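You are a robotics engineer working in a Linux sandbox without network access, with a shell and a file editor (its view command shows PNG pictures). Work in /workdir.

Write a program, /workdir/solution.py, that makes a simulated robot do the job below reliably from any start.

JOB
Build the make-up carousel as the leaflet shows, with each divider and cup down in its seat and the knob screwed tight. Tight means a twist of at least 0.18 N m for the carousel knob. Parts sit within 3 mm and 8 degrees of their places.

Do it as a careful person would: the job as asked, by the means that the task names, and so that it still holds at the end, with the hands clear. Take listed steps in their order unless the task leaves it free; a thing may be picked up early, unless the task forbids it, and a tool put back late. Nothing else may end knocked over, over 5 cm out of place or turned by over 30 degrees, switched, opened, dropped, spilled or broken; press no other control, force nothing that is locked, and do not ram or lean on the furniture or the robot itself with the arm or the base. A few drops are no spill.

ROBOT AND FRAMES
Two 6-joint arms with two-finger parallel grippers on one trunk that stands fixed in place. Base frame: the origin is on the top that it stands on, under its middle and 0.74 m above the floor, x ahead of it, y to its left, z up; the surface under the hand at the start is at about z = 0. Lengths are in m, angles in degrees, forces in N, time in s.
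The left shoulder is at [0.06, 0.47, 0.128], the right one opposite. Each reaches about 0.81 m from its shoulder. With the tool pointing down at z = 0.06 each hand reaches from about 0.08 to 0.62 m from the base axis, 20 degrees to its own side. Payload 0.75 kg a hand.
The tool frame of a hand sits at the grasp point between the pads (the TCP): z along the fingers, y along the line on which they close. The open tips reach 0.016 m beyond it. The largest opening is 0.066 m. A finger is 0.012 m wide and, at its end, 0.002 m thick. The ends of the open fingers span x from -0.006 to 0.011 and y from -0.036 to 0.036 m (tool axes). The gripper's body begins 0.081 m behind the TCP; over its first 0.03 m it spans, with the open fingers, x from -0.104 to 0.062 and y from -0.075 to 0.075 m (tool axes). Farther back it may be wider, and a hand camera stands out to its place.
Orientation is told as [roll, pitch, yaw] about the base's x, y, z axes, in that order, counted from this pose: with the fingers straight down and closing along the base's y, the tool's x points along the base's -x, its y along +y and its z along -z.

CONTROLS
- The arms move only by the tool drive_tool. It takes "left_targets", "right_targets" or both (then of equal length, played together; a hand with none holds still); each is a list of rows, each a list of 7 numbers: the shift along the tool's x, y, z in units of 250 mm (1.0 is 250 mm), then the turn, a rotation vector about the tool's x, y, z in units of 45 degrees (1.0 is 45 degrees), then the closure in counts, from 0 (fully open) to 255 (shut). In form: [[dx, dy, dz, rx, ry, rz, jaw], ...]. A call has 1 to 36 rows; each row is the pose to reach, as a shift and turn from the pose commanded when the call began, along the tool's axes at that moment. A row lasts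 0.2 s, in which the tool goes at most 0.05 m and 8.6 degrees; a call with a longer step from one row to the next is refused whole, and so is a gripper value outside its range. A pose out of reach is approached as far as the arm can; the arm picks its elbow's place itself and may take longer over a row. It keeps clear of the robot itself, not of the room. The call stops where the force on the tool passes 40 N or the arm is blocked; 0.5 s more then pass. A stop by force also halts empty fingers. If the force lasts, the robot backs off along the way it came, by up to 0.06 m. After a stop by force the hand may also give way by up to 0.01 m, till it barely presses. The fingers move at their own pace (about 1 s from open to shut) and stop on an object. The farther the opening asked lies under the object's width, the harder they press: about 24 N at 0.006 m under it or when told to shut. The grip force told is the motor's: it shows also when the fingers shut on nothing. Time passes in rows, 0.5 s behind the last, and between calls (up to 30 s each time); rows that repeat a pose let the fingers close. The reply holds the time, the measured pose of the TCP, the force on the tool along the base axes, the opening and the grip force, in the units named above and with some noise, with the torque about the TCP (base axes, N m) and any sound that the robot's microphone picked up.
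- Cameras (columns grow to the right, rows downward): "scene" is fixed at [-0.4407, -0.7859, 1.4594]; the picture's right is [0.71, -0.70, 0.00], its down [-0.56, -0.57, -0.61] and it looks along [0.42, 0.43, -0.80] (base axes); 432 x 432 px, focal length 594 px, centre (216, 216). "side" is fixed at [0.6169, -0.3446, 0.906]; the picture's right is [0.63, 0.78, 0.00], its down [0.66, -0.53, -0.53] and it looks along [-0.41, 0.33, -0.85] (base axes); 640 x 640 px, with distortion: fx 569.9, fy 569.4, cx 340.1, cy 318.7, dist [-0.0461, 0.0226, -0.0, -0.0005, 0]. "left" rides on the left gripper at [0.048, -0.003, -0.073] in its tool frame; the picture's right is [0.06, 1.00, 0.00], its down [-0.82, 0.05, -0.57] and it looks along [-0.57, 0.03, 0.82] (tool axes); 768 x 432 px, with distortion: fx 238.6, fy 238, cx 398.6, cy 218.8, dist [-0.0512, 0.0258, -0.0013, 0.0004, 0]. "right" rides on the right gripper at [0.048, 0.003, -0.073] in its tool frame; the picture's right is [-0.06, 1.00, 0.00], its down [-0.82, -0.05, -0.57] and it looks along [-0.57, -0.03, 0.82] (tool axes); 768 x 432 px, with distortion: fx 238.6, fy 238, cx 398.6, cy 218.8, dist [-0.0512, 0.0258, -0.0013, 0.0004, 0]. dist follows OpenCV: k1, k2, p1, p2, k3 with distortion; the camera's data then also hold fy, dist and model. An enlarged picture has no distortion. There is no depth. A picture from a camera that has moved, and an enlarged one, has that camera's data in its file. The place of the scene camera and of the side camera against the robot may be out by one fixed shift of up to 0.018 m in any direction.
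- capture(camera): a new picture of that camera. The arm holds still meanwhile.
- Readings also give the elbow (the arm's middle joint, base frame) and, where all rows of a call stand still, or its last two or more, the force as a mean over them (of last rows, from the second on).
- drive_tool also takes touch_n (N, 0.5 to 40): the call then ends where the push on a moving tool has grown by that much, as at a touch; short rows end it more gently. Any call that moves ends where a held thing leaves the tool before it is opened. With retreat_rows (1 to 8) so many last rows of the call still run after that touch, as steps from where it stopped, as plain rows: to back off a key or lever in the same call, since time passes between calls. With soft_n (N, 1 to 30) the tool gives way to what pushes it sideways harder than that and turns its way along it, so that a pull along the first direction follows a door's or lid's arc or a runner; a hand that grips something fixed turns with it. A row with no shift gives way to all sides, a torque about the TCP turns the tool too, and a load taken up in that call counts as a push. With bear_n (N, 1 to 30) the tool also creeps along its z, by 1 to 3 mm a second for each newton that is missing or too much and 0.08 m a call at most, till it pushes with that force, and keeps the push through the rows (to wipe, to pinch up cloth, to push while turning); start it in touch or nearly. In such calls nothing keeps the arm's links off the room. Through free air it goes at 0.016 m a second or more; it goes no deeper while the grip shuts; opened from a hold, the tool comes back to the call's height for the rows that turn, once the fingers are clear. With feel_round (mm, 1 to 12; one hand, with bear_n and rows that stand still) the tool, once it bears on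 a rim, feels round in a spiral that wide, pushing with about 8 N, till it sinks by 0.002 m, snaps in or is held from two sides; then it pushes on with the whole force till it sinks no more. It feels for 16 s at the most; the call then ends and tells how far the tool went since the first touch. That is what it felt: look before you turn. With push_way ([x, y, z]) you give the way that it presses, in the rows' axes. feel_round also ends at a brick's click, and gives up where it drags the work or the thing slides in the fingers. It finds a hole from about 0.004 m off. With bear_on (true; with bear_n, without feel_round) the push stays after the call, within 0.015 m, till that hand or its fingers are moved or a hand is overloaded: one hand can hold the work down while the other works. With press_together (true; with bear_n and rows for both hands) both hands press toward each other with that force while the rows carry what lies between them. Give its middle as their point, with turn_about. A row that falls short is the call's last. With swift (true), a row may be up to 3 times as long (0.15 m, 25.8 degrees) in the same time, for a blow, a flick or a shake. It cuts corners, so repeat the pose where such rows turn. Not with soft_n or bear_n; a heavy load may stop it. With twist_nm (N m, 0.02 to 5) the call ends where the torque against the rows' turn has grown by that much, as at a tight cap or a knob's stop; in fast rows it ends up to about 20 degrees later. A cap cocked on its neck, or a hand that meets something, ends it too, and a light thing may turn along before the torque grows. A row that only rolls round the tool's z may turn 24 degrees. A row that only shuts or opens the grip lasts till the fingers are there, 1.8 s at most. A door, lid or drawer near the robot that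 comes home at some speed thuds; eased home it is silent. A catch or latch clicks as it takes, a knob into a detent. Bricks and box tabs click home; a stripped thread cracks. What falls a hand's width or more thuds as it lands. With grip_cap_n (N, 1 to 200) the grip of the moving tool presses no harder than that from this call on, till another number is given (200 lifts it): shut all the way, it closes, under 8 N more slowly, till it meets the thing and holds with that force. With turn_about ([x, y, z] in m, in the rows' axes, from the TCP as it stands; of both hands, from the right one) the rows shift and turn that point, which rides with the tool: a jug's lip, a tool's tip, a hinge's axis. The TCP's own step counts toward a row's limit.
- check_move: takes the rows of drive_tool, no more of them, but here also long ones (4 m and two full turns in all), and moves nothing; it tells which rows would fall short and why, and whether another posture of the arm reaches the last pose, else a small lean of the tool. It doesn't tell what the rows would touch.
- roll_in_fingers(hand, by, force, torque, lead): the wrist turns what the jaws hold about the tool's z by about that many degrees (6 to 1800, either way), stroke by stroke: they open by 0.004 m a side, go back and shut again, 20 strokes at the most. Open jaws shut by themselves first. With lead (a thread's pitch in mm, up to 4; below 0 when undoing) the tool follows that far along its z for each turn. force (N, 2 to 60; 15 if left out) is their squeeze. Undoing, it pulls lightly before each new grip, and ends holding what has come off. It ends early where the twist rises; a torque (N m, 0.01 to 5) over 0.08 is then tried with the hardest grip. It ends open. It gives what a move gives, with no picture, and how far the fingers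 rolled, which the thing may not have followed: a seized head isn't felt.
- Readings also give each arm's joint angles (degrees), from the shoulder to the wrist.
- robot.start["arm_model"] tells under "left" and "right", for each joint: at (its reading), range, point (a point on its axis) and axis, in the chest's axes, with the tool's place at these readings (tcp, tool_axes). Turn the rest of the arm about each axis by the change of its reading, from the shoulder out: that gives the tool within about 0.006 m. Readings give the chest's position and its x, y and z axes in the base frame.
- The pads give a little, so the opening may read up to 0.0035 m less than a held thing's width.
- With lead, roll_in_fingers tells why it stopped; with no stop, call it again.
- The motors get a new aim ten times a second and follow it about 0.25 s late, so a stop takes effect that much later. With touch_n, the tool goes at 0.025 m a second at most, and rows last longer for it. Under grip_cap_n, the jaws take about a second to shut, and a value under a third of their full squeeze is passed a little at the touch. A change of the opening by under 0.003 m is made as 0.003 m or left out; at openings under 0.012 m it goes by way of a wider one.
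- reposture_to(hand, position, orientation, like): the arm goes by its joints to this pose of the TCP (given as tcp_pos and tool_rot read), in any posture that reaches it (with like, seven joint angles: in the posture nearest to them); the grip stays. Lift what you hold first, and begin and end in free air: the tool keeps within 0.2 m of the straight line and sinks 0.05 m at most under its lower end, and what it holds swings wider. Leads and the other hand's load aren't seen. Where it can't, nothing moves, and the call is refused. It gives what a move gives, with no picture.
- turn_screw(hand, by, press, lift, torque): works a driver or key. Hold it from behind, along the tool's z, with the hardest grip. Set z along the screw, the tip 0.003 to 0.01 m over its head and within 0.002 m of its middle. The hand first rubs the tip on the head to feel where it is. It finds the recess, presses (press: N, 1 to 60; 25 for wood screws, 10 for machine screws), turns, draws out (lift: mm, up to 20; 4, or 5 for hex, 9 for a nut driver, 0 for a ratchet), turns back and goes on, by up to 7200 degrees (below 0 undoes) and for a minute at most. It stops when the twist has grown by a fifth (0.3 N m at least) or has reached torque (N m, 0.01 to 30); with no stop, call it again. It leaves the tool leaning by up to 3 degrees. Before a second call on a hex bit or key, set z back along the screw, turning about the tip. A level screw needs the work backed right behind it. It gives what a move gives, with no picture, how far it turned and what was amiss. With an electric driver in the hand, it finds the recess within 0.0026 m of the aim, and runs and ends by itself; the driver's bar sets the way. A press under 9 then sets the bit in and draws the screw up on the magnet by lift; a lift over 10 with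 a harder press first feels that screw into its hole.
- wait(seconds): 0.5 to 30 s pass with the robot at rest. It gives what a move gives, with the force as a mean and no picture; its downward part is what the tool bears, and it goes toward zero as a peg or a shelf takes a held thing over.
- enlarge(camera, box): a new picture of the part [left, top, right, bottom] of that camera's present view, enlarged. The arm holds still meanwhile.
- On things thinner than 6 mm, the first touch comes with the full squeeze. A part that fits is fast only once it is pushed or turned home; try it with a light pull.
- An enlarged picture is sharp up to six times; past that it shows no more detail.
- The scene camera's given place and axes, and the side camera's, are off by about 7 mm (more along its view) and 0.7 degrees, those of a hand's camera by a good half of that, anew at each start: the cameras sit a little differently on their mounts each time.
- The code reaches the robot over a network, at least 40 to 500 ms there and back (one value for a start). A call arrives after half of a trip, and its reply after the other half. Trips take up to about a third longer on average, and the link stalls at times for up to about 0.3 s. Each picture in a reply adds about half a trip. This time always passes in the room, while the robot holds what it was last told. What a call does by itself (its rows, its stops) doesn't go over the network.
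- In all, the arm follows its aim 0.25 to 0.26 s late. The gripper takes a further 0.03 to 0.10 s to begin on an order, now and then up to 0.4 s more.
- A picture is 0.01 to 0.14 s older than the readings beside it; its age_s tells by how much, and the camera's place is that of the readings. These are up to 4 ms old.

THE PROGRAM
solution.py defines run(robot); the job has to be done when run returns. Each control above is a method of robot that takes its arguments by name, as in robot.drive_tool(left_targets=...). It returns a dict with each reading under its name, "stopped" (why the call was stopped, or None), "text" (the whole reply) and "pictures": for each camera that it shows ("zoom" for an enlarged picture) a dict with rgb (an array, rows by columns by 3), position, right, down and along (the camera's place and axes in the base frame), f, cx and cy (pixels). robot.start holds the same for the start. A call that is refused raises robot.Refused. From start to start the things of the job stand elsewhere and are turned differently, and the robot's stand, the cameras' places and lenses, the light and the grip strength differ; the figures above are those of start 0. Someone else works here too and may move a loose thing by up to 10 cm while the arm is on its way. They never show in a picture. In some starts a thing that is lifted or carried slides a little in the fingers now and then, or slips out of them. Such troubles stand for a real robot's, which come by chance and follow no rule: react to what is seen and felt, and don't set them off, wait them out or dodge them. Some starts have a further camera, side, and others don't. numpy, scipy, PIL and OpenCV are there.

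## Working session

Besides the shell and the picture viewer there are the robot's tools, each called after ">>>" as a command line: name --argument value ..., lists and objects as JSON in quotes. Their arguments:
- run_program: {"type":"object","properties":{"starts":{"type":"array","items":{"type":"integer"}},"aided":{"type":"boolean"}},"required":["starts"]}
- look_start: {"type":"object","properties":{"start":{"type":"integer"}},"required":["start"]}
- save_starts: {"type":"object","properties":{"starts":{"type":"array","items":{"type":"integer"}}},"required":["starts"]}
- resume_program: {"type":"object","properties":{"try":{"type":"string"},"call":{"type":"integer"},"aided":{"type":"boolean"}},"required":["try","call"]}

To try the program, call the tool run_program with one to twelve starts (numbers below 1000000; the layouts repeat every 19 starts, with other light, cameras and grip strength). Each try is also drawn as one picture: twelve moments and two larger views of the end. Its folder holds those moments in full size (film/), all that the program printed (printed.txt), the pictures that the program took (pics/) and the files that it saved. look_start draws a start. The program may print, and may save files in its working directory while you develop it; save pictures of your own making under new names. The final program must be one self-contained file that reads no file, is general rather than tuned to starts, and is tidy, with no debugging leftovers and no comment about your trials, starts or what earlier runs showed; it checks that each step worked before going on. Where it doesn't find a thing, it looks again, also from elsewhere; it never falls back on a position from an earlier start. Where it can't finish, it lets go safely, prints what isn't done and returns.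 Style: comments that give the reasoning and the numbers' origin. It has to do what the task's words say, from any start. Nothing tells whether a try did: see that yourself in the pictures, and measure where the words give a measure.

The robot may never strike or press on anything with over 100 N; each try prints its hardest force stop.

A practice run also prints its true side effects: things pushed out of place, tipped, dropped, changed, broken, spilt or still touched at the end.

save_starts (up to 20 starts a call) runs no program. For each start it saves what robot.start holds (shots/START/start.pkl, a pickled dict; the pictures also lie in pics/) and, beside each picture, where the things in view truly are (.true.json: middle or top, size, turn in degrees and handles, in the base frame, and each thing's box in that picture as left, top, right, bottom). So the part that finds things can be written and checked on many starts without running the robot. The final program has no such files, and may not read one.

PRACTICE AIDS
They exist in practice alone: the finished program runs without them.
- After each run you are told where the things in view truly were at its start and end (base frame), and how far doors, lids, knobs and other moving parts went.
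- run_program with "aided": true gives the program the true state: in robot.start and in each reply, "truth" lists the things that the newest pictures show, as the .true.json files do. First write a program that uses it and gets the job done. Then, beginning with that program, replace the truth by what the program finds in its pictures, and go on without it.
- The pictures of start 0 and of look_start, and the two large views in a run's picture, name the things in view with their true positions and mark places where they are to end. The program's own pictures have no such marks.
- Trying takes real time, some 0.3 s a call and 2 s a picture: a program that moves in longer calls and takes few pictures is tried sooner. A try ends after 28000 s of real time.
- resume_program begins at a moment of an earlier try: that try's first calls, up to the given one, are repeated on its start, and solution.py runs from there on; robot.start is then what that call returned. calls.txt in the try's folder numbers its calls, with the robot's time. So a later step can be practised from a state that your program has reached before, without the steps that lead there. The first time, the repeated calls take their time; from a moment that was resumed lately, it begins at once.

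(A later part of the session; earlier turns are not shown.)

```bash
mkdir -p /workdir/dev; cd /workdir; cat > dev/base0.py <<'E'
import numpy as np, time, os, pickle, cv2
from scipy.spatial.transform import Rotation as Rot
R0=np.diag([-1.,1,-1])
def Rz(d): return Rot.from_euler('z',d,degrees=True).as_matrix()
def Ry(d): return Rot.from_euler('y',d,degrees=True).as_matrix()
def Rx(d): return Rot.from_euler('x',d,degrees=True).as_matrix()
def pose(r,h):
    return np.array(r[h+'_tcp_pos']), Rot.from_euler('xyz',r[h+'_tool_rot'],degrees=True).as_matrix()@R0
class Arm:
    def __init__(s,robot,h):
        s.robot=robot; s.h=h; s.r=robot.start
        s.cp,s.cR=pose(s.r,h); s.jaw=0; s.log=[]
    def rows(s,poses,jaw=None,**kw):
        if jaw is not None: s.jaw=jaw
        rows=[[*(s.cR.T@(p-s.cp)/0.25),*(Rot.from_matrix(s.cR.T@R).as_rotvec()/np.radians(45)),s.jaw] for p,R in poses]
        s.r=s.robot.drive_tool(**{s.h+'_targets':[[float(x) for x in r] for r in rows]},**kw)
        s.cp,s.cR=poses[-1]
        s.log.append((s.cp,s.cR,{k:v for k,v in s.r.items() if k not in('pictures','text')}))
        if s.r['stopped']: print('STOP',s.r['stopped'])
        return s.r
    def go(s,p,R,step=0.03,ang=6,jaw=None,hold=0,**kw):
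        p=np.array(p,float)
        rv=Rot.from_matrix(s.cR.T@R).as_rotvec()
        n=int(max(1,np.ceil(np.linalg.norm(p-s.cp)/step),np.ceil(np.degrees(np.linalg.norm(rv))/ang)))
        P=[(s.cp+(p-s.cp)*t,s.cR@Rot.from_rotvec(rv*t).as_matrix()) for t in np.arange(1,n+1)/n]
        P+=[P[-1]]*hold
        for i in range(0,len(P),36): r=s.rows(P[i:i+36],jaw,**kw)
        return r
def project(pic,X):
    X=np.atleast_2d(X)-pic['position']
    x,y,z=X@pic['right'],X@pic['down'],X@pic['along']
    x=x/z;y=y/z
    if 'dist' in pic:
        k1,k2,p1,p2,k3=pic['dist']; r2=x*x+y*y; g=1+k1*r2+k2*r2*r2+k3*r2**3
        x,y=x*g+2*p1*x*y+p2*(r2+2*x*x),y*g+p1*(r2+2*y*y)+2*p2*x*y
    return np.c_[pic['f']*x+pic['cx'],pic.get('fy',pic['f'])*y+pic['cy']]
def save(name,obj): pickle.dump(obj,open(name+'.pkl','wb'))
E
cat > solution.py <<'E'
import sys; sys.path.insert(0,'/workdir/dev')
from base0 import *
def run(robot):
    A={h:Arm(robot,h) for h in('left','right')}
    T=robot.start['truth']
    pics=[]
    def look(h,c,yaw,dist,half,pitch=0):
        a=A[h]; R=Rz(yaw)@Ry(pitch)@R0
        c=np.array(c)
        # camera ray tilted 10 deg from tool z
        cam=c-R@np.array([-0.05,0,1.])*dist
        p=cam-R@np.array([0.048,0,-0.073])
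        a.go([a.cp[0],a.cp[1],max(a.cp[2],0.2)],a.cR)
        a.go([p[0],p[1],max(p[2],0.2)],R)
        a.go(p,R,hold=1)
        f=robot.capture(camera=h); pf=f['pictures'][h]
        u,v=project(pf,c)[0]
        w=half/dist*238*1.3+20
        box=[max(0,u-w*16/9),max(0,v-w),min(768,u+w*16/9),min(432,v+w)]
        z=robot.enlarge(camera=h,box=[int(b) for b in box])
        print(h,c,box,z['text'],a.r[h+'_tcp_pos'],a.r[h+'_tool_rot'],p)
        pics.append((h,c,pf,z['pictures']['zoom'],a.log[-1],z.get('truth')))
    look('left',[0.391,0.27,0.03],0,0.24,0.085,pitch=-15)
    look('left',[0.391,0.27,0.14],0,0.12,0.02,pitch=-40)
    look('left',[0.391,0.27,0.03],-45,0.22,0.085,pitch=-40)
    look('left',[0.259,0.141,0.011],0,0.13,0.025)
    look('left',[0.259,0.141,0.011],0,0.15,0.025,pitch=-30)
    look('left',[0.238,0.224,0.035],0,0.16,0.04,pitch=0)
    look('left',[0.238,0.224,0.035],-60,0.16,0.04,pitch=30)
    A['left'].go([0.25,0.3,0.25],R0)
    look('right',[0.33,0.024,0.026],0,0.16,0.07)
    look('right',[0.33,0.024,0.04],0,0.13,0.015,pitch=-40)
    look('right',[0.408,-0.257,0.016],0,0.16,0.075)
    look('right',[0.408,-0.257,0.016],0,0.14,0.02,pitch=-30)
    look('right',[0.422,-0.15,0.023],0,0.14,0.02,pitch=0)
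    look('right',[0.422,-0.15,0.023],0,0.15,0.02,pitch=-40)
    look('right',[0.471,-0.064,0.013],0,0.16,0.03,pitch=-20)
    look('right',[0.482,0.049,0.016],45,0.17,0.02,pitch=-45)
    look('right',[0.258,-0.153,0.029],0,0.15,0.025,pitch=0)
    look('right',[0.258,-0.153,0.029],0,0.15,0.025,pitch=-30)
    save('pics',pics); save('logs',{h:A[h].log for h in A})
E
```

```text
(no output)
```

>>> run_program --starts '[0]' --aided true

```text
start 0: the program ran to its end; ended at 131 s after 86 calls; force stops 0; side effects: none; picture: runs/004_start0/film.png
truly, at the start (base frame, m): carousel foot middle [0.33, 0.024, 0.026], turned -95.0 degrees; glide ring middle [0.259, 0.141, 0.011], turned -18.0 degrees; turntable tray middle [0.391, 0.27, 0.079], turned -87.0 degrees; carousel divider middle [0.231, 0.373, 0.035], turned 3.0 degrees; carousel divider middle [0.233, 0.324, 0.035], turned 3.0 degrees; carousel divider middle [0.235, 0.274, 0.035], turned 3.0 degrees; carousel divider middle [0.238, 0.224, 0.035], turned 3.0 degrees; carousel sleeve middle [0.275, -0.087, 0.023], turned -70.0 degrees; cup tray middle [0.408, -0.257, 0.016], turned -90.0 degrees; brush cup middle [0.181, -0.156, 0.027], turned 139.0 degrees; brush cup middle [0.258, -0.153, 0.029], turned -70.0 degrees; brush cup middle [0.221, -0.249, 0.029], turned 169.0 degrees; brush cup middle [0.225, -0.377, 0.023], turned 96.0 degrees; carousel sleeve middle [0.422, -0.15, 0.023], turned 131.0 degrees; ring dish middle [0.471, -0.064, 0.013], turned -179.0 degrees; carousel knob middle [0.482, 0.049, 0.016], turned 162.0 degrees
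truly, at the end (base frame, m): carousel foot middle [0.33, 0.024, 0.026], turned -95.0 degrees; glide ring middle [0.259, 0.141, 0.011], turned -18.0 degrees; turntable tray middle [0.391, 0.27, 0.079], turned -87.0 degrees; carousel divider middle [0.231, 0.373, 0.035], turned 3.0 degrees; carousel divider middle [0.233, 0.324, 0.035], turned 3.0 degrees; carousel divider middle [0.235, 0.274, 0.035], turned 3.0 degrees; carousel divider middle [0.238, 0.224, 0.035], turned 3.0 degrees; carousel sleeve middle [0.275, -0.087, 0.023], turned -70.0 degrees; cup tray middle [0.408, -0.257, 0.016], turned -90.0 degrees; brush cup middle [0.181, -0.156, 0.027], turned 139.0 degrees; brush cup middle [0.258, -0.153, 0.029], turned -70.0 degrees; brush cup middle [0.221, -0.249, 0.029], turned 169.0 degrees; brush cup middle [0.225, -0.377, 0.023], turned 96.0 degrees; carousel sleeve middle [0.422, -0.15, 0.023], turned 131.0 degrees; ring dish middle [0.471, -0.064, 0.013], turned -179.0 degrees; carousel knob middle [0.482, 0.049, 0.016], turned 162.0 degrees
025] [-1.1, 0.8, 0.2] [0.37  0.024 0.113]
right [0.33  0.024 0.04 ] [np.float64(374.88530002505865), np.float64(16.500087799376807), np.float64(572.929744469503), np.float64(127.90008779937679)] 3.78 times; it has an f, cx and cy of its own [0.3132, -0.019, 0.1187] [0.4, -40.1, 0.0] [0.32515195 0.024      0.11034022]
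right [ 0.408 -0.257  0.016] [np.float64(170.21274182875192), 0, np.float64(756.9905196065297), np.float64(247.71452524093658)] 1.31 times; it has an f, cx and cy of its own [0.4376, -0.3014, 0.1107] [0.7, -0.3, -0.1] [ 0.448 -0.257  0.103]
right [ 0.408 -0.257  0.016] [np.float64(354.8401305452919), np.float64(9.708805017839367), np.float64(583.1067972119586), np.float64(138.10880501783936)] 3.26 times; it has an f, cx and cy of its own [0.3989, -0.3, 0.1028] [0.7, -30.2, -0.4] [ 0.41000704 -0.257       0.0945237 ]
right [ 0.422 -0.15   0.023] [np.float64(357.9472390081123), np.float64(21.9281606071538), np.float64(586.213905674779), np.float64(150.3281606071538)] 3.27 times; it has an f, cx and cy of its own [0.4517, -0.1946, 0.1004] [0.3, -0.1, -0.1] [ 0.463 -0.15   0.09 ]
right [ 0.422 -0.15   0.023] [np.float64(356.30409833075305), np.float64(12.641897425293926), np.float64(574.0937279603827), np.float64(135.1485640919606)] 3.42 times; it has an f, cx and cy of its own [0.3906, -0.1938, 0.115] [1.0, -40.1, -0.5] [ 0.40353015 -0.15        0.10801832]
right [ 0.471 -0.064  0.013] [np.float64(321.2253786793733), np.float64(5.150570196147285), np.float64(598.603156457151), np.float64(161.1755701961473)] 2.70 times; it has an f, cx and cy of its own [0.4647, -0.1062, 0.1167] [0.4, -20.1, 0.2] [ 0.47883195 -0.064       0.10843406]
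right [0.482 0.049 0.016] [np.float64(327.4205060609754), np.float64(41.6182479763953), np.float64(527.9538393943087), np.float64(154.4182479763953)] 3.72 times; it has an f, cx and cy of its own [0.4424, -0.0242, 0.1197] [0.0, -45.3, 45.1] [0.45325    0.02025    0.11252008]
right [ 0.258 -0.153  0.029] [np.float64(339.6876241498899), np.float64(11.442424773245804), np.float64(594.1468834091493), np.float64(154.57575810657914)] 2.94 times; it has an f, cx and cy of its own [0.2879, -0.1964, 0.1145] [0.4, -0.5, 0.2] [ 0.2985 -0.153   0.106 ]
right [ 0.258 -0.153  0.029] [np.float64(341.1765502282625), np.float64(5.6686739638658), np.float64(595.6358094875218), np.float64(148.80200729719917)] 2.95 times; it has an f, cx and cy of its own [0.2416, -0.1988, 0.1239] [0.6, -30.0, -0.1] [ 0.25457403 -0.153       0.11593396]
```

```bash
cd /workdir; cat runs/004*/printed.txt; ls runs/004*/pics 
```

```text
left [0.391 0.27  0.03 ] [np.float64(172.06585478287664), 0, np.float64(632.7917807088027), np.float64(204.11730988060927)] 1.63 times; it has an f, cx and cy of its own [0.3823, 0.2694, 0.1995] [0.0, -14.3, 0.0] [0.38255055 0.27       0.2006271 ]
left [0.391 0.27  0.14 ] [np.float64(278.2871556799806), np.float64(4.338843079987399), np.float64(532.7464149392399), np.float64(147.47217641332077)] 2.94 times; it has an f, cx and cy of its own [0.3927, 0.2702, 0.201] [-0.1, -39.5, 0.2] [0.39296285 0.27       0.20300117]
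left [0.391 0.27  0.03 ] [np.float64(157.48764492216617), 0, np.float64(653.6330994676208), np.float64(204.18459369515426)] 1.51 times; it has an f, cx and cy of its own [0.3435, 0.3158, 0.1702] [-0.5, -40.6, -45.0] [0.34422762 0.31677238 0.16639167]
left [0.259 0.141 0.011] [np.float64(268.88973704805926), 0, np.float64(551.5564037147259), np.float64(142.0734924025729)] 2.65 times; it has an f, cx and cy of its own [0.3035, 0.1396, 0.0722] [-0.6, -0.5, 0.3] [0.3005 0.141  0.068 ]
left [0.259 0.141 0.011] [np.float64(278.18964476471393), 0, np.float64(532.6489040239733), np.float64(137.45316179545756)] 2.96 times; it has an f, cx and cy of its own [0.2563, 0.1411, 0.1005] [-0.8, -30.5, 0.6] [0.25557403 0.141      0.09793396]
left [0.238 0.224 0.035] [np.float64(233.1537561709906), 0, np.float64(579.287089504324), np.float64(165.61973262419633)] 2.17 times; it has an f, cx and cy of its own [0.2785, 0.2236, 0.1278] [-0.8, -0.4, -0.1] [0.278 0.224 0.122]
left [0.238 0.224 0.035] [np.float64(230.62995316079767), 0, np.float64(576.7632864941311), np.float64(165.31047863918883)] 2.17 times; it has an f, cx and cy of its own [0.2778, 0.1555, 0.0929] [0.0, 29.2, -59.9] [0.27707051 0.15632789 0.09034421]
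right [0.33  0.024 0.026] [np.float64(201.3100960397013), 0, np.float64(753.7100960397014), np.float64(248.46565051225076)] 1.39 times; it has an f, cx and cy of its own [0.3575, -0.0216, 0.1025] [-1.1, 0.8, 0.2] [0.37  0.024 0.113]
right [0.33  0.024 0.04 ] [np.float64(374.88530002505865), np.float64(16.500087799376807), np.float64(572.929744469503), np.float64(127.90008779937679)] 3.78 times; it has an f, cx and cy of its own [0.3132, -0.019, 0.1187] [0.4, -40.1, 0.0] [0.32515195 0.024      0.11034022]
right [ 0.408 -0.257  0.016] [np.float64(170.21274182875192), 0, np.float64(756.9905196065297), np.float64(247.71452524093658)] 1.31 times; it has an f, cx and cy of its own [0.4376, -0.3014, 0.1107] [0.7, -0.3, -0.1] [ 0.448 -0.257  0.103]
right [ 0.408 -0.257  0.016] [np.float64(354.8401305452919), np.float64(9.708805017839367), np.float64(583.1067972119586), np.float64(138.10880501783936)] 3.26 times; it has an f, cx and cy of its own [0.3989, -0.3, 0.1028] [0.7, -30.2, -0.4] [ 0.41000704 -0.257       0.0945237 ]
right [ 0.422 -0.15   0.023] [np.float64(357.9472390081123), np.float64(21.9281606071538), np.float64(586.213905674779), np.float64(150.3281606071538)] 3.27 times; it has an f, cx and cy of its own [0.4517, -0.1946, 0.1004] [0.3, -0.1, -0.1] [ 0.463 -0.15   0.09 ]
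right [ 0.422 -0.15   0.023] [np.float64(356.30409833075305), np.float64(12.641897425293926), np.float64(574.0937279603827), np.float64(135.1485640919606)] 3.42 times; it has an f, cx and cy of its own [0.3906, -0.1938, 0.115] [1.0, -40.1, -0.5] [ 0.40353015 -0.15        0.10801832]
right [ 0.471 -0.064  0.013] [np.float64(321.2253786793733), np.float64(5.150570196147285), np.float64(598.603156457151), np.float64(161.1755701961473)] 2.70 times; it has an f, cx and cy of its own [0.4647, -0.1062, 0.1167] [0.4, -20.1, 0.2] [ 0.47883195 -0.064       0.10843406]
right [0.482 0.049 0.016] [np.float64(327.4205060609754), np.float64(41.6182479763953), np.float64(527.9538393943087), np.float64(154.4182479763953)] 3.72 times; it has an f, cx and cy of its own [0.4424, -0.0242, 0.1197] [0.0, -45.3, 45.1] [0.45325    0.02025    0.11252008]
right [ 0.258 -0.153  0.029] [np.float64(339.6876241498899), np.float64(11.442424773245804), np.float64(594.1468834091493), np.float64(154.57575810657914)] 2.94 times; it has an f, cx and cy of its own [0.2879, -0.1964, 0.1145] [0.4, -0.5, 0.2] [ 0.2985 -0.153   0.106 ]
right [ 0.258 -0.153  0.029] [np.float64(341.1765502282625), np.float64(5.6686739638658), np.float64(595.6358094875218), np.float64(148.80200729719917)] 2.95 times; it has an f, cx and cy of its own [0.2416, -0.1988, 0.1239] [0.6, -30.0, -0.1] [ 0.25457403 -0.153       0.11593396]
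000_left.json
000_left.png
000_right.json
000_right.png
000_scene.json
000_scene.png
000_side.json
000_side.png
004_left.json
004_left.png
006_zoom.json
006_zoom.png
011_left.json
011_left.png
012_zoom.json
012_zoom.png
017_left.json
017_left.png
018_zoom.json
018_zoom.png
023_left.json
023_left.png
024_zoom.json
024_zoom.png
029_left.json
029_left.png
030_zoom.json
030_zoom.png
036_left.json
036_left.png
037_zoom.json
037_zoom.png
042_left.json
042_left.png
043_zoom.json
043_zoom.png
050_right.json
050_right.png
051_zoom.json
051_zoom.png
056_right.json
056_right.png
057_zoom.json
057_zoom.png
062_right.json
062_right.png
063_zoom.json
063_zoom.png
068_right.json
068_right.png
069_zoom.json
069_zoom.png
075_right.json
075_right.png
076_zoom.json
076_zoom.png
081_right.json
081_right.png
082_zoom.json
082_zoom.png
087_right.json
087_right.png
088_zoom.json
088_zoom.png
093_right.json
093_right.png
094_zoom.json
094_zoom.png
100_right.json
100_right.png
101_zoom.json
101_zoom.png
106_right.json
106_right.png
107_zoom.json
107_zoom.png
```

```bash
cd /workdir; python3 - <<'E'
import pickle,numpy as np
np.set_printoptions(precision=4,suppress=True,linewidth=200)
L=pickle.load(open('runs/004_start0/logs.pkl','rb'))
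for h in L:
    for cp,cR,r in L[h][:25]:
        print(h,r['time'],cp,r['left_tcp_pos'],r['right_tcp_pos'],r['stopped'],[k for k in r if not k.startswith(('left_','right_','chest','truth','time','stopped'))])
E
cd runs/004_start0/pics; python3 - <<'E'
import cv2,glob,numpy as np
fs=sorted(glob.glob('*zoom.png'))
ims=[cv2.resize(cv2.imread(f),(768,432)) for f in fs]
for i,(im,f) in enumerate(zip(ims,fs)): cv2.putText(im,f,(5,20),0,0.6,(0,255,255),1)
ims.append(ims[0]*0)
for k in range(3):
    cv2.imwrite(f'/workdir/pics/cu{k}.png',np.vstack([np.hstack(ims[k*6+i*2:k*6+i*2+2]) for i in range(3)]))
E
```

```text
left 1.0 [0.3252 0.137  0.2582] [0.3252, 0.137, 0.2582] [0.3292, -0.1267, 0.2129] None ["left joints allow a turn about the tool's z of"]
left 3.2 [0.3826 0.27   0.2006] [0.3826, 0.2695, 0.2005] [0.3292, -0.1267, 0.2129] None ["left joints allow a turn about the tool's z of"]
left 4.7 [0.3826 0.27   0.2006] [0.3823, 0.2694, 0.1995] [0.3292, -0.1267, 0.213] None ["left joints allow a turn about the tool's z of"]
left 7.4 [0.3826 0.27   0.2006] [0.3821, 0.2696, 0.1995] [0.3291, -0.1267, 0.213] None ["left joints allow a turn about the tool's z of"]
left 9.4 [0.393 0.27  0.203] [0.3924, 0.2699, 0.2009] [0.3291, -0.1268, 0.2131] None ["left joints allow a turn about the tool's z of"]
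left 10.9 [0.393 0.27  0.203] [0.3927, 0.2702, 0.201] [0.3291, -0.1268, 0.2131] None ["left joints allow a turn about the tool's z of"]
left 13.6 [0.393 0.27  0.203] [0.3924, 0.2703, 0.2009] [0.3291, -0.1268, 0.2131] None ["left joints allow a turn about the tool's z of"]
left 16.3 [0.3442 0.3168 0.2   ] [0.3458, 0.3165, 0.1991] [0.3291, -0.1268, 0.2132] None ["left joints allow a turn about the tool's z of"]
left 17.9 [0.3442 0.3168 0.1664] [0.3435, 0.3158, 0.1702] [0.3291, -0.1268, 0.2132] None ["left joints allow a turn about the tool's z of"]
left 20.9 [0.3442 0.3168 0.2   ] [0.3428, 0.3163, 0.194] [0.3291, -0.1268, 0.2132] None ["left joints allow a turn about the tool's z of"]
left 23.9 [0.3005 0.141  0.2   ] [0.3003, 0.1437, 0.2] [0.329, -0.1269, 0.2132] None ["left joints allow a turn about the tool's z of"]
left 26.1 [0.3005 0.141  0.068 ] [0.3035, 0.1396, 0.0722] [0.329, -0.1269, 0.2132] None ["left joints allow a turn about the tool's z of"]
left 29.6 [0.3005 0.141  0.2   ] [0.2997, 0.1414, 0.1926] [0.329, -0.1269, 0.2132] None ["left joints allow a turn about the tool's z of"]
left 31.6 [0.2556 0.141  0.2   ] [0.255, 0.14, 0.1968] [0.329, -0.1269, 0.2132] None ["left joints allow a turn about the tool's z of"]
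left 33.7 [0.2556 0.141  0.0979] [0.2563, 0.1411, 0.1005] [0.329, -0.1269, 0.2132] None ["left joints allow a turn about the tool's z of"]
left 37.1 [0.2556 0.141  0.2   ] [0.2542, 0.143, 0.1918] [0.329, -0.1269, 0.2132] None ["left joints allow a turn about the tool's z of"]
left 39.1 [0.278 0.224 0.2  ] [0.277, 0.2257, 0.1978] [0.329, -0.1269, 0.2132] None ["left joints allow a turn about the tool's z of"]
left 41.0 [0.278 0.224 0.122] [0.2785, 0.2236, 0.1278] [0.329, -0.1269, 0.2132] None ["left joints allow a turn about the tool's z of"]
left 44.1 [0.278 0.224 0.2  ] [0.2773, 0.2248, 0.1952] [0.329, -0.1269, 0.2132] None ["left joints allow a turn about the tool's z of"]
left 47.5 [0.2771 0.1563 0.2   ] [0.2764, 0.1564, 0.2001] [0.329, -0.1269, 0.2133] None ["left joints allow a turn about the tool's z of"]
left 49.5 [0.2771 0.1563 0.0903] [0.2778, 0.1555, 0.0929] [0.329, -0.1269, 0.2132] None ["left joints allow a turn about the tool's z of"]
left 54.4 [0.25 0.3  0.25] [0.2485, 0.2972, 0.2504] [0.329, -0.1269, 0.2133] None ["left joints allow a turn about the tool's z of"]
right 55.6 [ 0.3292 -0.1266  0.2128] [0.2483, 0.2975, 0.2502] [0.329, -0.1269, 0.2132] None ["right joints allow a turn about the tool's z of"]
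right 57.7 [0.37  0.024 0.2  ] [0.248, 0.2979, 0.25] [0.3579, -0.0211, 0.2029] None ['right hand out of reach, approached as far as the arm can', "right joints allow a turn about the tool's z of"]
right 59.6 [0.37  0.024 0.113] [0.2479, 0.2981, 0.2499] [0.3575, -0.0216, 0.1025] None ["right joints allow a turn about the tool's z of"]
right 62.8 [0.37  0.024 0.2  ] [0.2477, 0.2984, 0.2497] [0.3574, -0.0217, 0.2044] None ["right joints allow a turn about the tool's z of"]
right 65.2 [0.3252 0.024  0.2   ] [0.2476, 0.2987, 0.2498] [0.3107, -0.0193, 0.1941] None ["right joints allow a turn about the tool's z of"]
right 67.1 [0.3252 0.024  0.1103] [0.2475, 0.2988, 0.2498] [0.3132, -0.019, 0.1187] None ["right joints allow a turn about the tool's z of"]
right 70.2 [0.3252 0.024  0.2   ] [0.2474, 0.299, 0.2497] [0.3126, -0.0207, 0.1898] None ["right joints allow a turn about the tool's z of"]
right 73.4 [ 0.448 -0.257  0.2  ] [0.2473, 0.2991, 0.2498] [0.4351, -0.3028, 0.2028] None ["right joints allow a turn about the tool's z of"]
right 75.4 [ 0.448 -0.257  0.103] [0.2473, 0.2992, 0.2498] [0.4376, -0.3014, 0.1107] None ["right joints allow a turn about the tool's z of"]
right 79.0 [ 0.448 -0.257  0.2  ] [0.2472, 0.2992, 0.25] [0.4368, -0.3016, 0.1933] None ["right joints allow a turn about the tool's z of"]
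right 81.1 [ 0.41  -0.257  0.2  ] [0.2471, 0.2991, 0.2499] [0.3994, -0.2999, 0.2008] None ["right joints allow a turn about the tool's z of"]
right 83.1 [ 0.41   -0.257   0.0945] [0.247, 0.2991, 0.25] [0.3989, -0.3, 0.1028] None ["right joints allow a turn about the tool's z of"]
right 86.4 [ 0.41  -0.257  0.2  ] [0.247, 0.2991, 0.2501] [0.3985, -0.3018, 0.1935] None ["right joints allow a turn about the tool's z of"]
right 88.5 [ 0.463 -0.15   0.2  ] [0.2469, 0.2992, 0.2501] [0.4515, -0.1953, 0.2031] None ["right joints allow a turn about the tool's z of"]
right 90.5 [ 0.463 -0.15   0.09 ] [0.2469, 0.2992, 0.2502] [0.4517, -0.1946, 0.1004] None ["right joints allow a turn about the tool's z of"]
right 93.8 [ 0.463 -0.15   0.2  ] [0.2469, 0.2992, 0.2503] [0.4511, -0.1947, 0.1926] None ["right joints allow a turn about the tool's z of"]
right 96.2 [ 0.4035 -0.15    0.2   ] [0.2469, 0.2992, 0.2503] [0.3912, -0.1924, 0.1978] None ["right joints allow a turn about the tool's z of"]
right 98.3 [ 0.4035 -0.15    0.108 ] [0.2468, 0.2993, 0.2503] [0.3906, -0.1938, 0.115] None ["right joints allow a turn about the tool's z of"]
right 101.7 [ 0.4035 -0.15    0.2   ] [0.2468, 0.2993, 0.2504] [0.3911, -0.1939, 0.1946] None ["right joints allow a turn about the tool's z of"]
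right 103.5 [ 0.4788 -0.064   0.2   ] [0.2468, 0.2993, 0.2504] [0.4634, -0.1085, 0.2002] None ["right joints allow a turn about the tool's z of"]
right 105.5 [ 0.4788 -0.064   0.1084] [0.2469, 0.2996, 0.2506] [0.4647, -0.1062, 0.1167] None ["right joints allow a turn about the tool's z of"]
right 108.8 [ 0.4788 -0.064   0.2   ] [0.2468, 0.2996, 0.2506] [0.4656, -0.1075, 0.1921] None ["right joints allow a turn about the tool's z of"]
right 111.6 [0.4532 0.0202 0.2   ] [0.2468, 0.2996, 0.2506] [0.4446, -0.0233, 0.1923] None ["right joints allow a turn about the tool's z of"]
right 113.5 [0.4532 0.0202 0.1125] [0.2468, 0.2997, 0.2507] [0.4424, -0.0242, 0.1197] None ["right joints allow a turn about the tool's z of"]
right 116.5 [0.4532 0.0202 0.2   ] [0.2468, 0.2997, 0.2507] [0.4417, -0.0262, 0.1852] None ["right joints allow a turn about the tool's z of"]
```

View /workdir/pics/cu0.png

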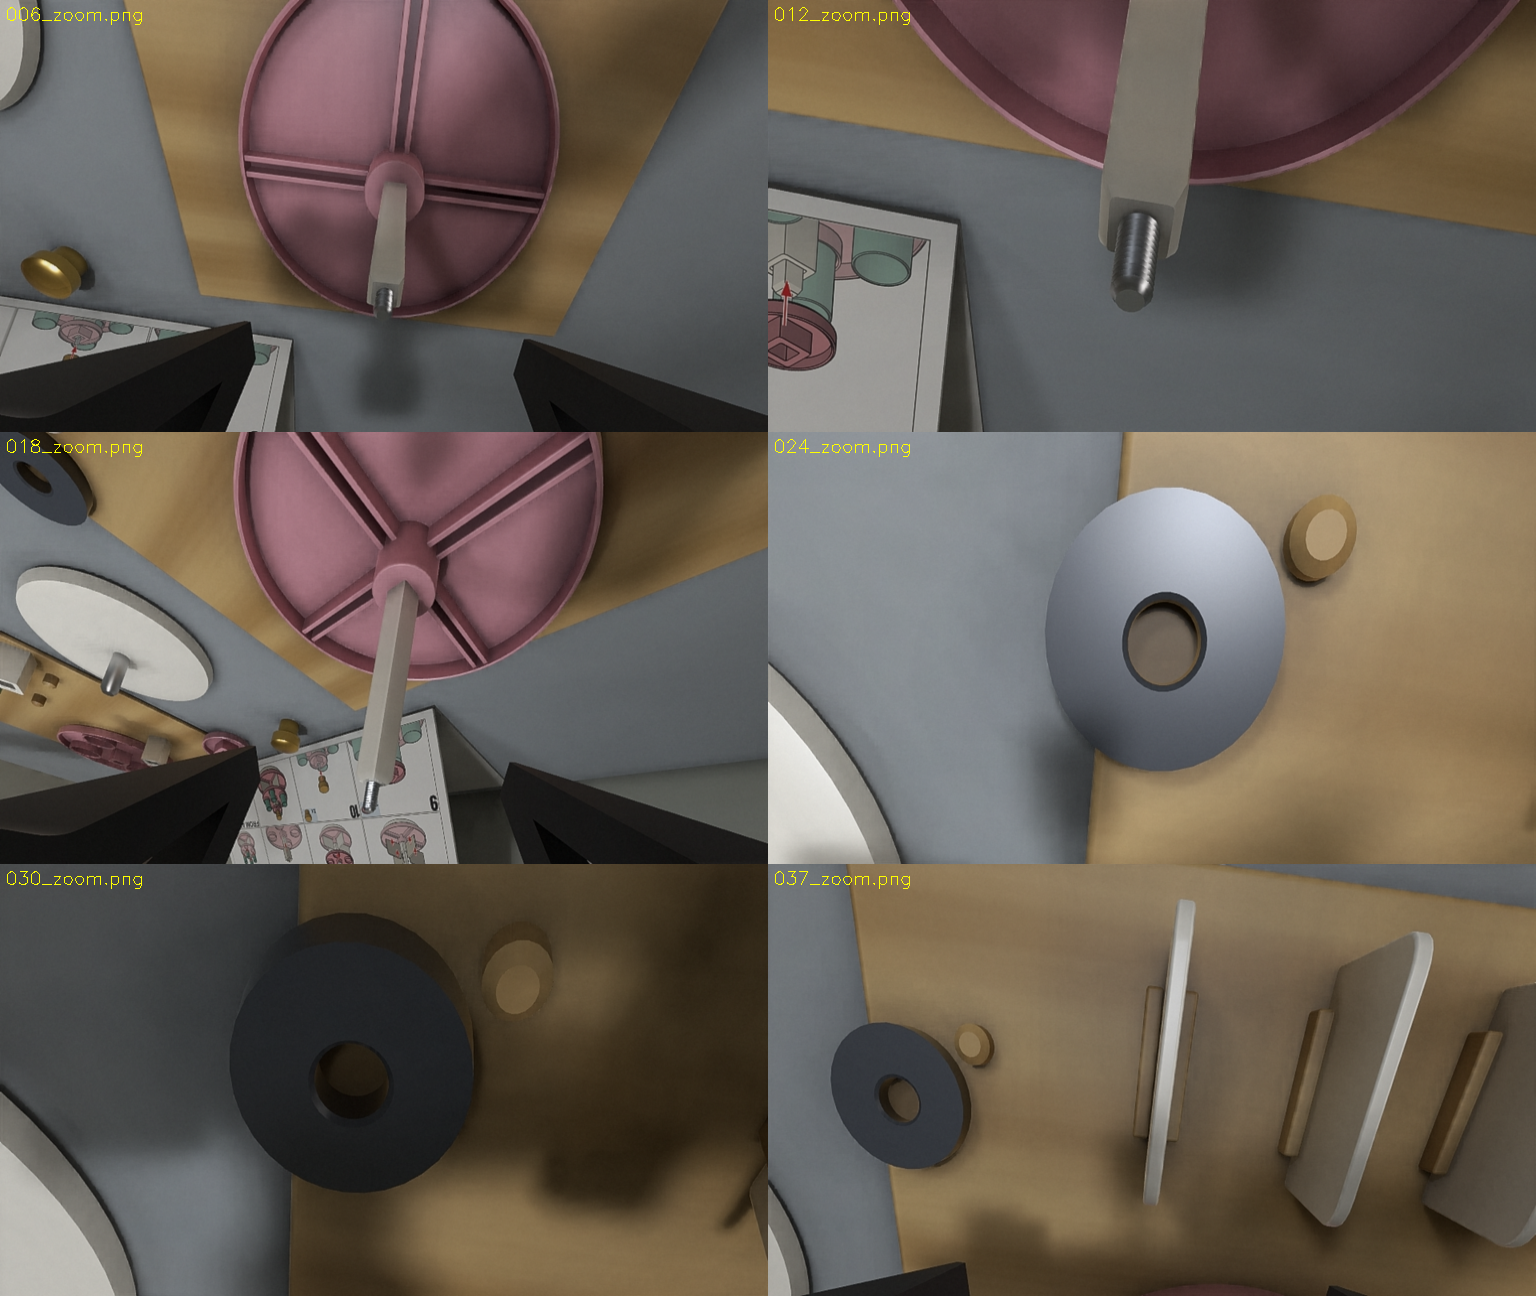

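View /workdir/pics/cu1.png

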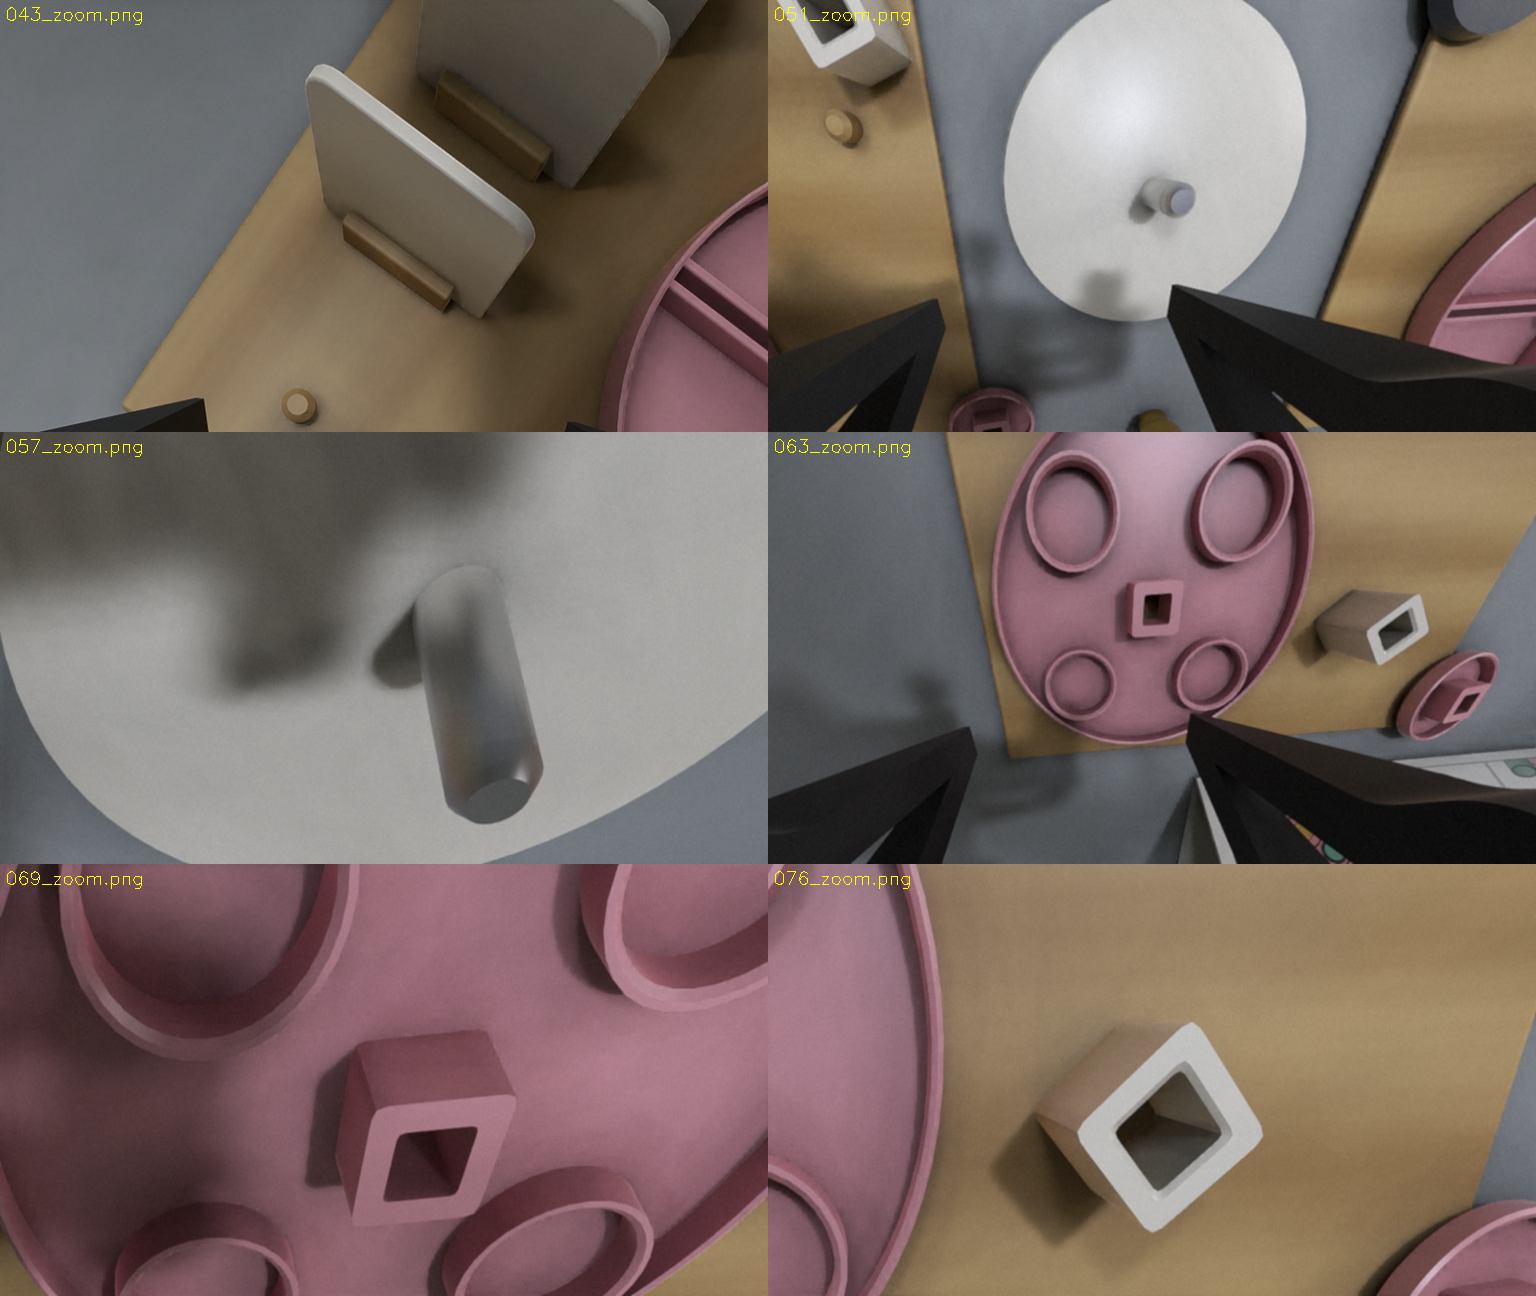

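View /workdir/pics/cu2.png

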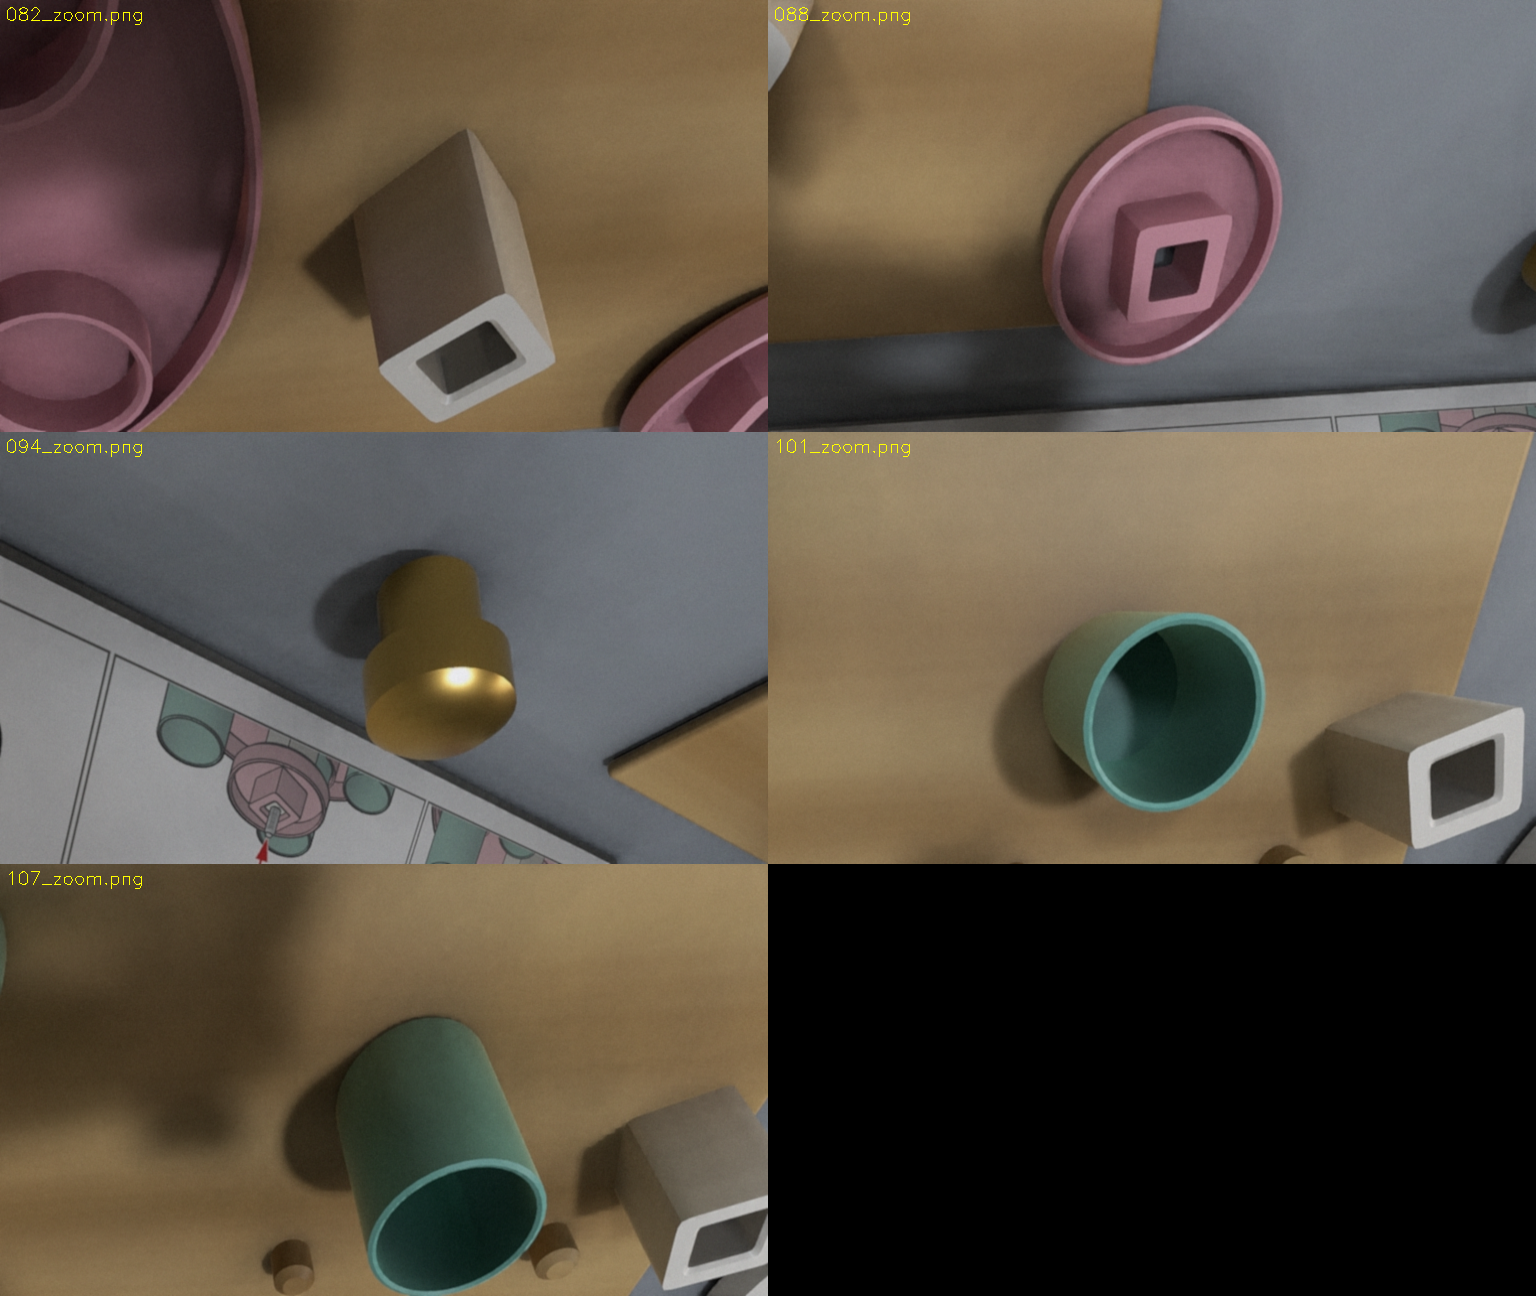

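```bash
cd /workdir; cat > dev/kin0.py <<'E'
from base0 import *
L1,L2,L3=0.30594,0.3,0.1997
def rz(a): c,s=np.cos(a),np.sin(a); return np.array([[c,-s,0],[s,c,0],[0,0,1]])
def ry(a): c,s=np.cos(a),np.sin(a); return np.array([[c,0,s],[0,1,0],[-s,0,c]])
SH={'left':np.array([0.06,0.47,0.128]),'right':np.array([0.06,-0.47,0.128])}
def fk(h,q,full=False):
    A=rz(q[0]); B=A@ry(q[1]); C=B@ry(q[2]); D=C@rz(q[3]); E=D@ry(q[4]); F=E@rz(q[5])
    el=SH[h]+B[:,2]*L1; w=el+C[:,2]*L2; p=w+F[:,2]*L3
    if full:
        ax=[np.array([0,0,1.]),A[:,1],A[:,1],C[:,2],D[:,1],F[:,2]]; pt=[SH[h],SH[h],el,w,w,w]
        return p,F,np.array([np.r_[np.cross(a,p-o),a] for a,o in zip(ax,pt)]).T
    return p,F
def ik(h,p,R):
    w=p-R[:,2]*L3-SH[h]; q0=np.arctan2(w[1],w[0]); d=np.linalg.norm(w)
    c=(d*d-L1*L1-L2*L2)/(2*L1*L2); q2=np.arccos(np.clip(c,-1,1))
    q1=np.arctan2(np.hypot(*w[:2]),w[2])-np.arctan2(L2*np.sin(q2),L1+L2*np.cos(q2))
    M=(rz(q0)@ry(q1+q2)).T@R
    return np.array([q0,q1,q2,np.arctan2(M[1,2],M[0,2]),np.arccos(np.clip(M[2,2],-1,1)),np.arctan2(M[2,1],-M[2,0])])
E
cd dev; python3 - <<'E'
from kin0 import *
np.set_printoptions(precision=2,suppress=True,linewidth=200)
L=pickle.load(open('../runs/004_start0/logs.pkl','rb'))
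for h in L:
    for cp,cR,r in L[h][:22:2]:
        p,R=pose(r,h); q=np.degrees(ik(h,p,R)); qc=np.degrees(ik(h,cp,cR))
        print(h,q,r[h+'_joint angles'],q-qc)
E
cd ..; cat > solution.py <<'E'
import sys; sys.path.insert(0,'/workdir/dev')
from kin0 import *
def run(robot):
    h='left'; a=Arm(robot,h)
    R=Rz(-30)@Ry(-25)@R0
    a.go([0.39,0.28,0.25],R); a.go([0.39,0.28,0.2],R)
    q0=ik(h,a.cp,a.cR); D=[]
    amp=np.radians([1.0,1.5,1.5,3,3,3])
    for j in range(6):
        for k in list(np.arange(0.25,1.01,0.25))+list(np.arange(0.75,-1.01,-0.25))+list(np.arange(-0.75,0.01,0.25)):
            q=q0.copy(); q[j]+=k*amp[j]
            r=a.rows([fk(h,q)])
            z=robot.enlarge(camera=h,box=[150,0,650,281])['pictures']['zoom']
            D.append((j,q,{k:v for k,v in r.items() if k!='pictures'},z))
    save('hyst',D)
E
```

```text
left [-51.45  25.97  53.5   -0.03 101.45 -51.15] [51.4, 14.8, 0.0, 64.6, 0.1, 101.5, 51.2] [0. 0. 0. 0. 0. 0.]
left [-36.31   7.74  89.57   8.88  71.3  -38.32] [36.3, -3.5, 0.0, 100.8, -8.8, 71.3, 38.2] [ 0.13  0.39 -0.35 -0.49  0.48  0.28]
left [-44.16  -0.48 105.64  35.06  50.09 -61.46] [44.2, -11.7, 0.0, 116.8, -35.1, 50.2, 61.4] [ 0.19  0.2  -0.09 -0.85  0.1   0.34]
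left [-44.22  -0.6  105.9   35.5   49.88 -61.61] [44.2, -11.8, 0.0, 117.0, -35.4, 50.0, 61.5] [ 0.13  0.07  0.17 -0.42 -0.11  0.19]
left [-17.57 -15.17 124.93 -30.57  37.2   46.76] [17.5, -26.4, 0.0, 136.2, 30.6, 37.3, -46.9] [ 0.32 -0.41 -0.2  -1.13  0.63  0.96]
left [-53.66  19.91  73.14   0.06  86.53 -53.66] [53.6, 8.7, 0.0, 84.4, -0.1, 86.6, 53.6] [ 0.17 -0.74  1.    0.06 -0.68  0.17]
left [-53.87  21.11  72.93  -0.05  86.74 -53.86] [53.8, 10.0, 0.0, 84.0, 0.1, 86.9, 53.8] [-0.03  0.46  0.79 -0.05 -0.47 -0.03]
left [-73.82  15.37 104.72  35.89  55.83 -93.76] [73.8, 4.2, 0.0, 116.0, -35.9, 55.8, 93.7] [-0.04 -0.49  0.28  0.56 -0.27 -0.76]
left [-48.52   5.28  91.45   0.23  83.07 -48.45] [48.5, -6.0, 0.0, 102.7, -0.2, 83.1, 48.4] [-0.07 -0.44  0.91  0.23 -0.67  0.  ]
left [-48.35   5.99  91.17  -0.17  83.4  -48.13] [48.3, -5.3, 0.0, 102.4, 0.2, 83.4, 48.1] [ 0.11  0.27  0.63 -0.17 -0.34  0.33]
left [-56.23  39.73  68.95   1.82 100.47   3.54] [56.3, 28.5, 0.0, 80.1, -1.8, 100.6, -3.6] [ 0.06 -0.51  0.06 -0.07 -0.35 -0.04]
right [52.01 27.25 60.29 -0.23 93.55 51.59] [52.0, 16.0, 0.0, 71.6, -0.2, 93.5, 51.6] [ 0.05  0.04 -0.14 -0.13  0.25 -0.05]
right [56.42 52.61 39.61  0.05 89.14 56.21] [56.4, 41.4, 0.0, 50.7, 0.0, 89.3, 56.2] [ -1.47 -19.82  39.61   0.05 -18.44  -1.68]
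right [ 74.63  34.04  62.21 -39.11  76.02  81.21] [74.6, 22.9, 0.0, 73.3, -39.1, 76.1, 81.1] [ 0.1  -9.99 17.2  -0.25 -4.84  3.8 ]
right [ 74.58  34.28  62.89 -39.86  75.72  81.47] [74.6, 23.1, 0.0, 74.0, -39.8, 75.8, 81.4] [ 0.06 -9.75 17.87 -1.   -5.14  4.06]
right [23.81 24.59 84.04  0.55 70.82 23.73] [23.8, 13.4, 0.0, 95.2, 0.6, 70.9, 23.7] [-4.95 -6.06  7.53  0.55 -2.03 -5.03]
right [ 34.96   0.26 101.01 -19.5   55.69  42.86] [34.9, -11.0, 0.0, 112.2, -19.4, 55.7, 42.7] [-5.45 -6.2   6.12  3.22 -1.37 -6.37]
right [ 34.86   0.41 102.22 -19.9   54.74  42.67] [34.9, -10.8, 0.0, 113.4, -20.0, 54.8, 42.7] [-5.55 -6.05  7.33  2.82 -2.33 -6.56]
right [35.03 37.52 66.07  0.19 76.15 35.09] [35.1, 26.3, 0.0, 77.2, 0.2, 76.2, 35.1] [-3.42 -8.21 11.87  0.19 -3.91 -3.36]
right [ 53.5   10.41  94.25 -37.61  56.06  69.61] [53.4, -0.8, 0.0, 105.5, -37.5, 56.1, 69.4] [-2.59 -7.3   9.16  1.02 -2.64 -1.66]
right [ 53.56  10.48  94.89 -38.3   55.8   69.87] [53.5, -0.8, 0.0, 106.1, -38.2, 55.9, 69.7] [-2.52 -7.23  9.8   0.33 -2.9  -1.4 ]
right [ 47.14  40.66  60.08 -15.67  65.77  51.64] [47.1, 29.4, 0.0, 71.3, -15.7, 65.8, 51.6] [ -2.05 -10.24  16.22   0.08  -6.73  -0.63]
```

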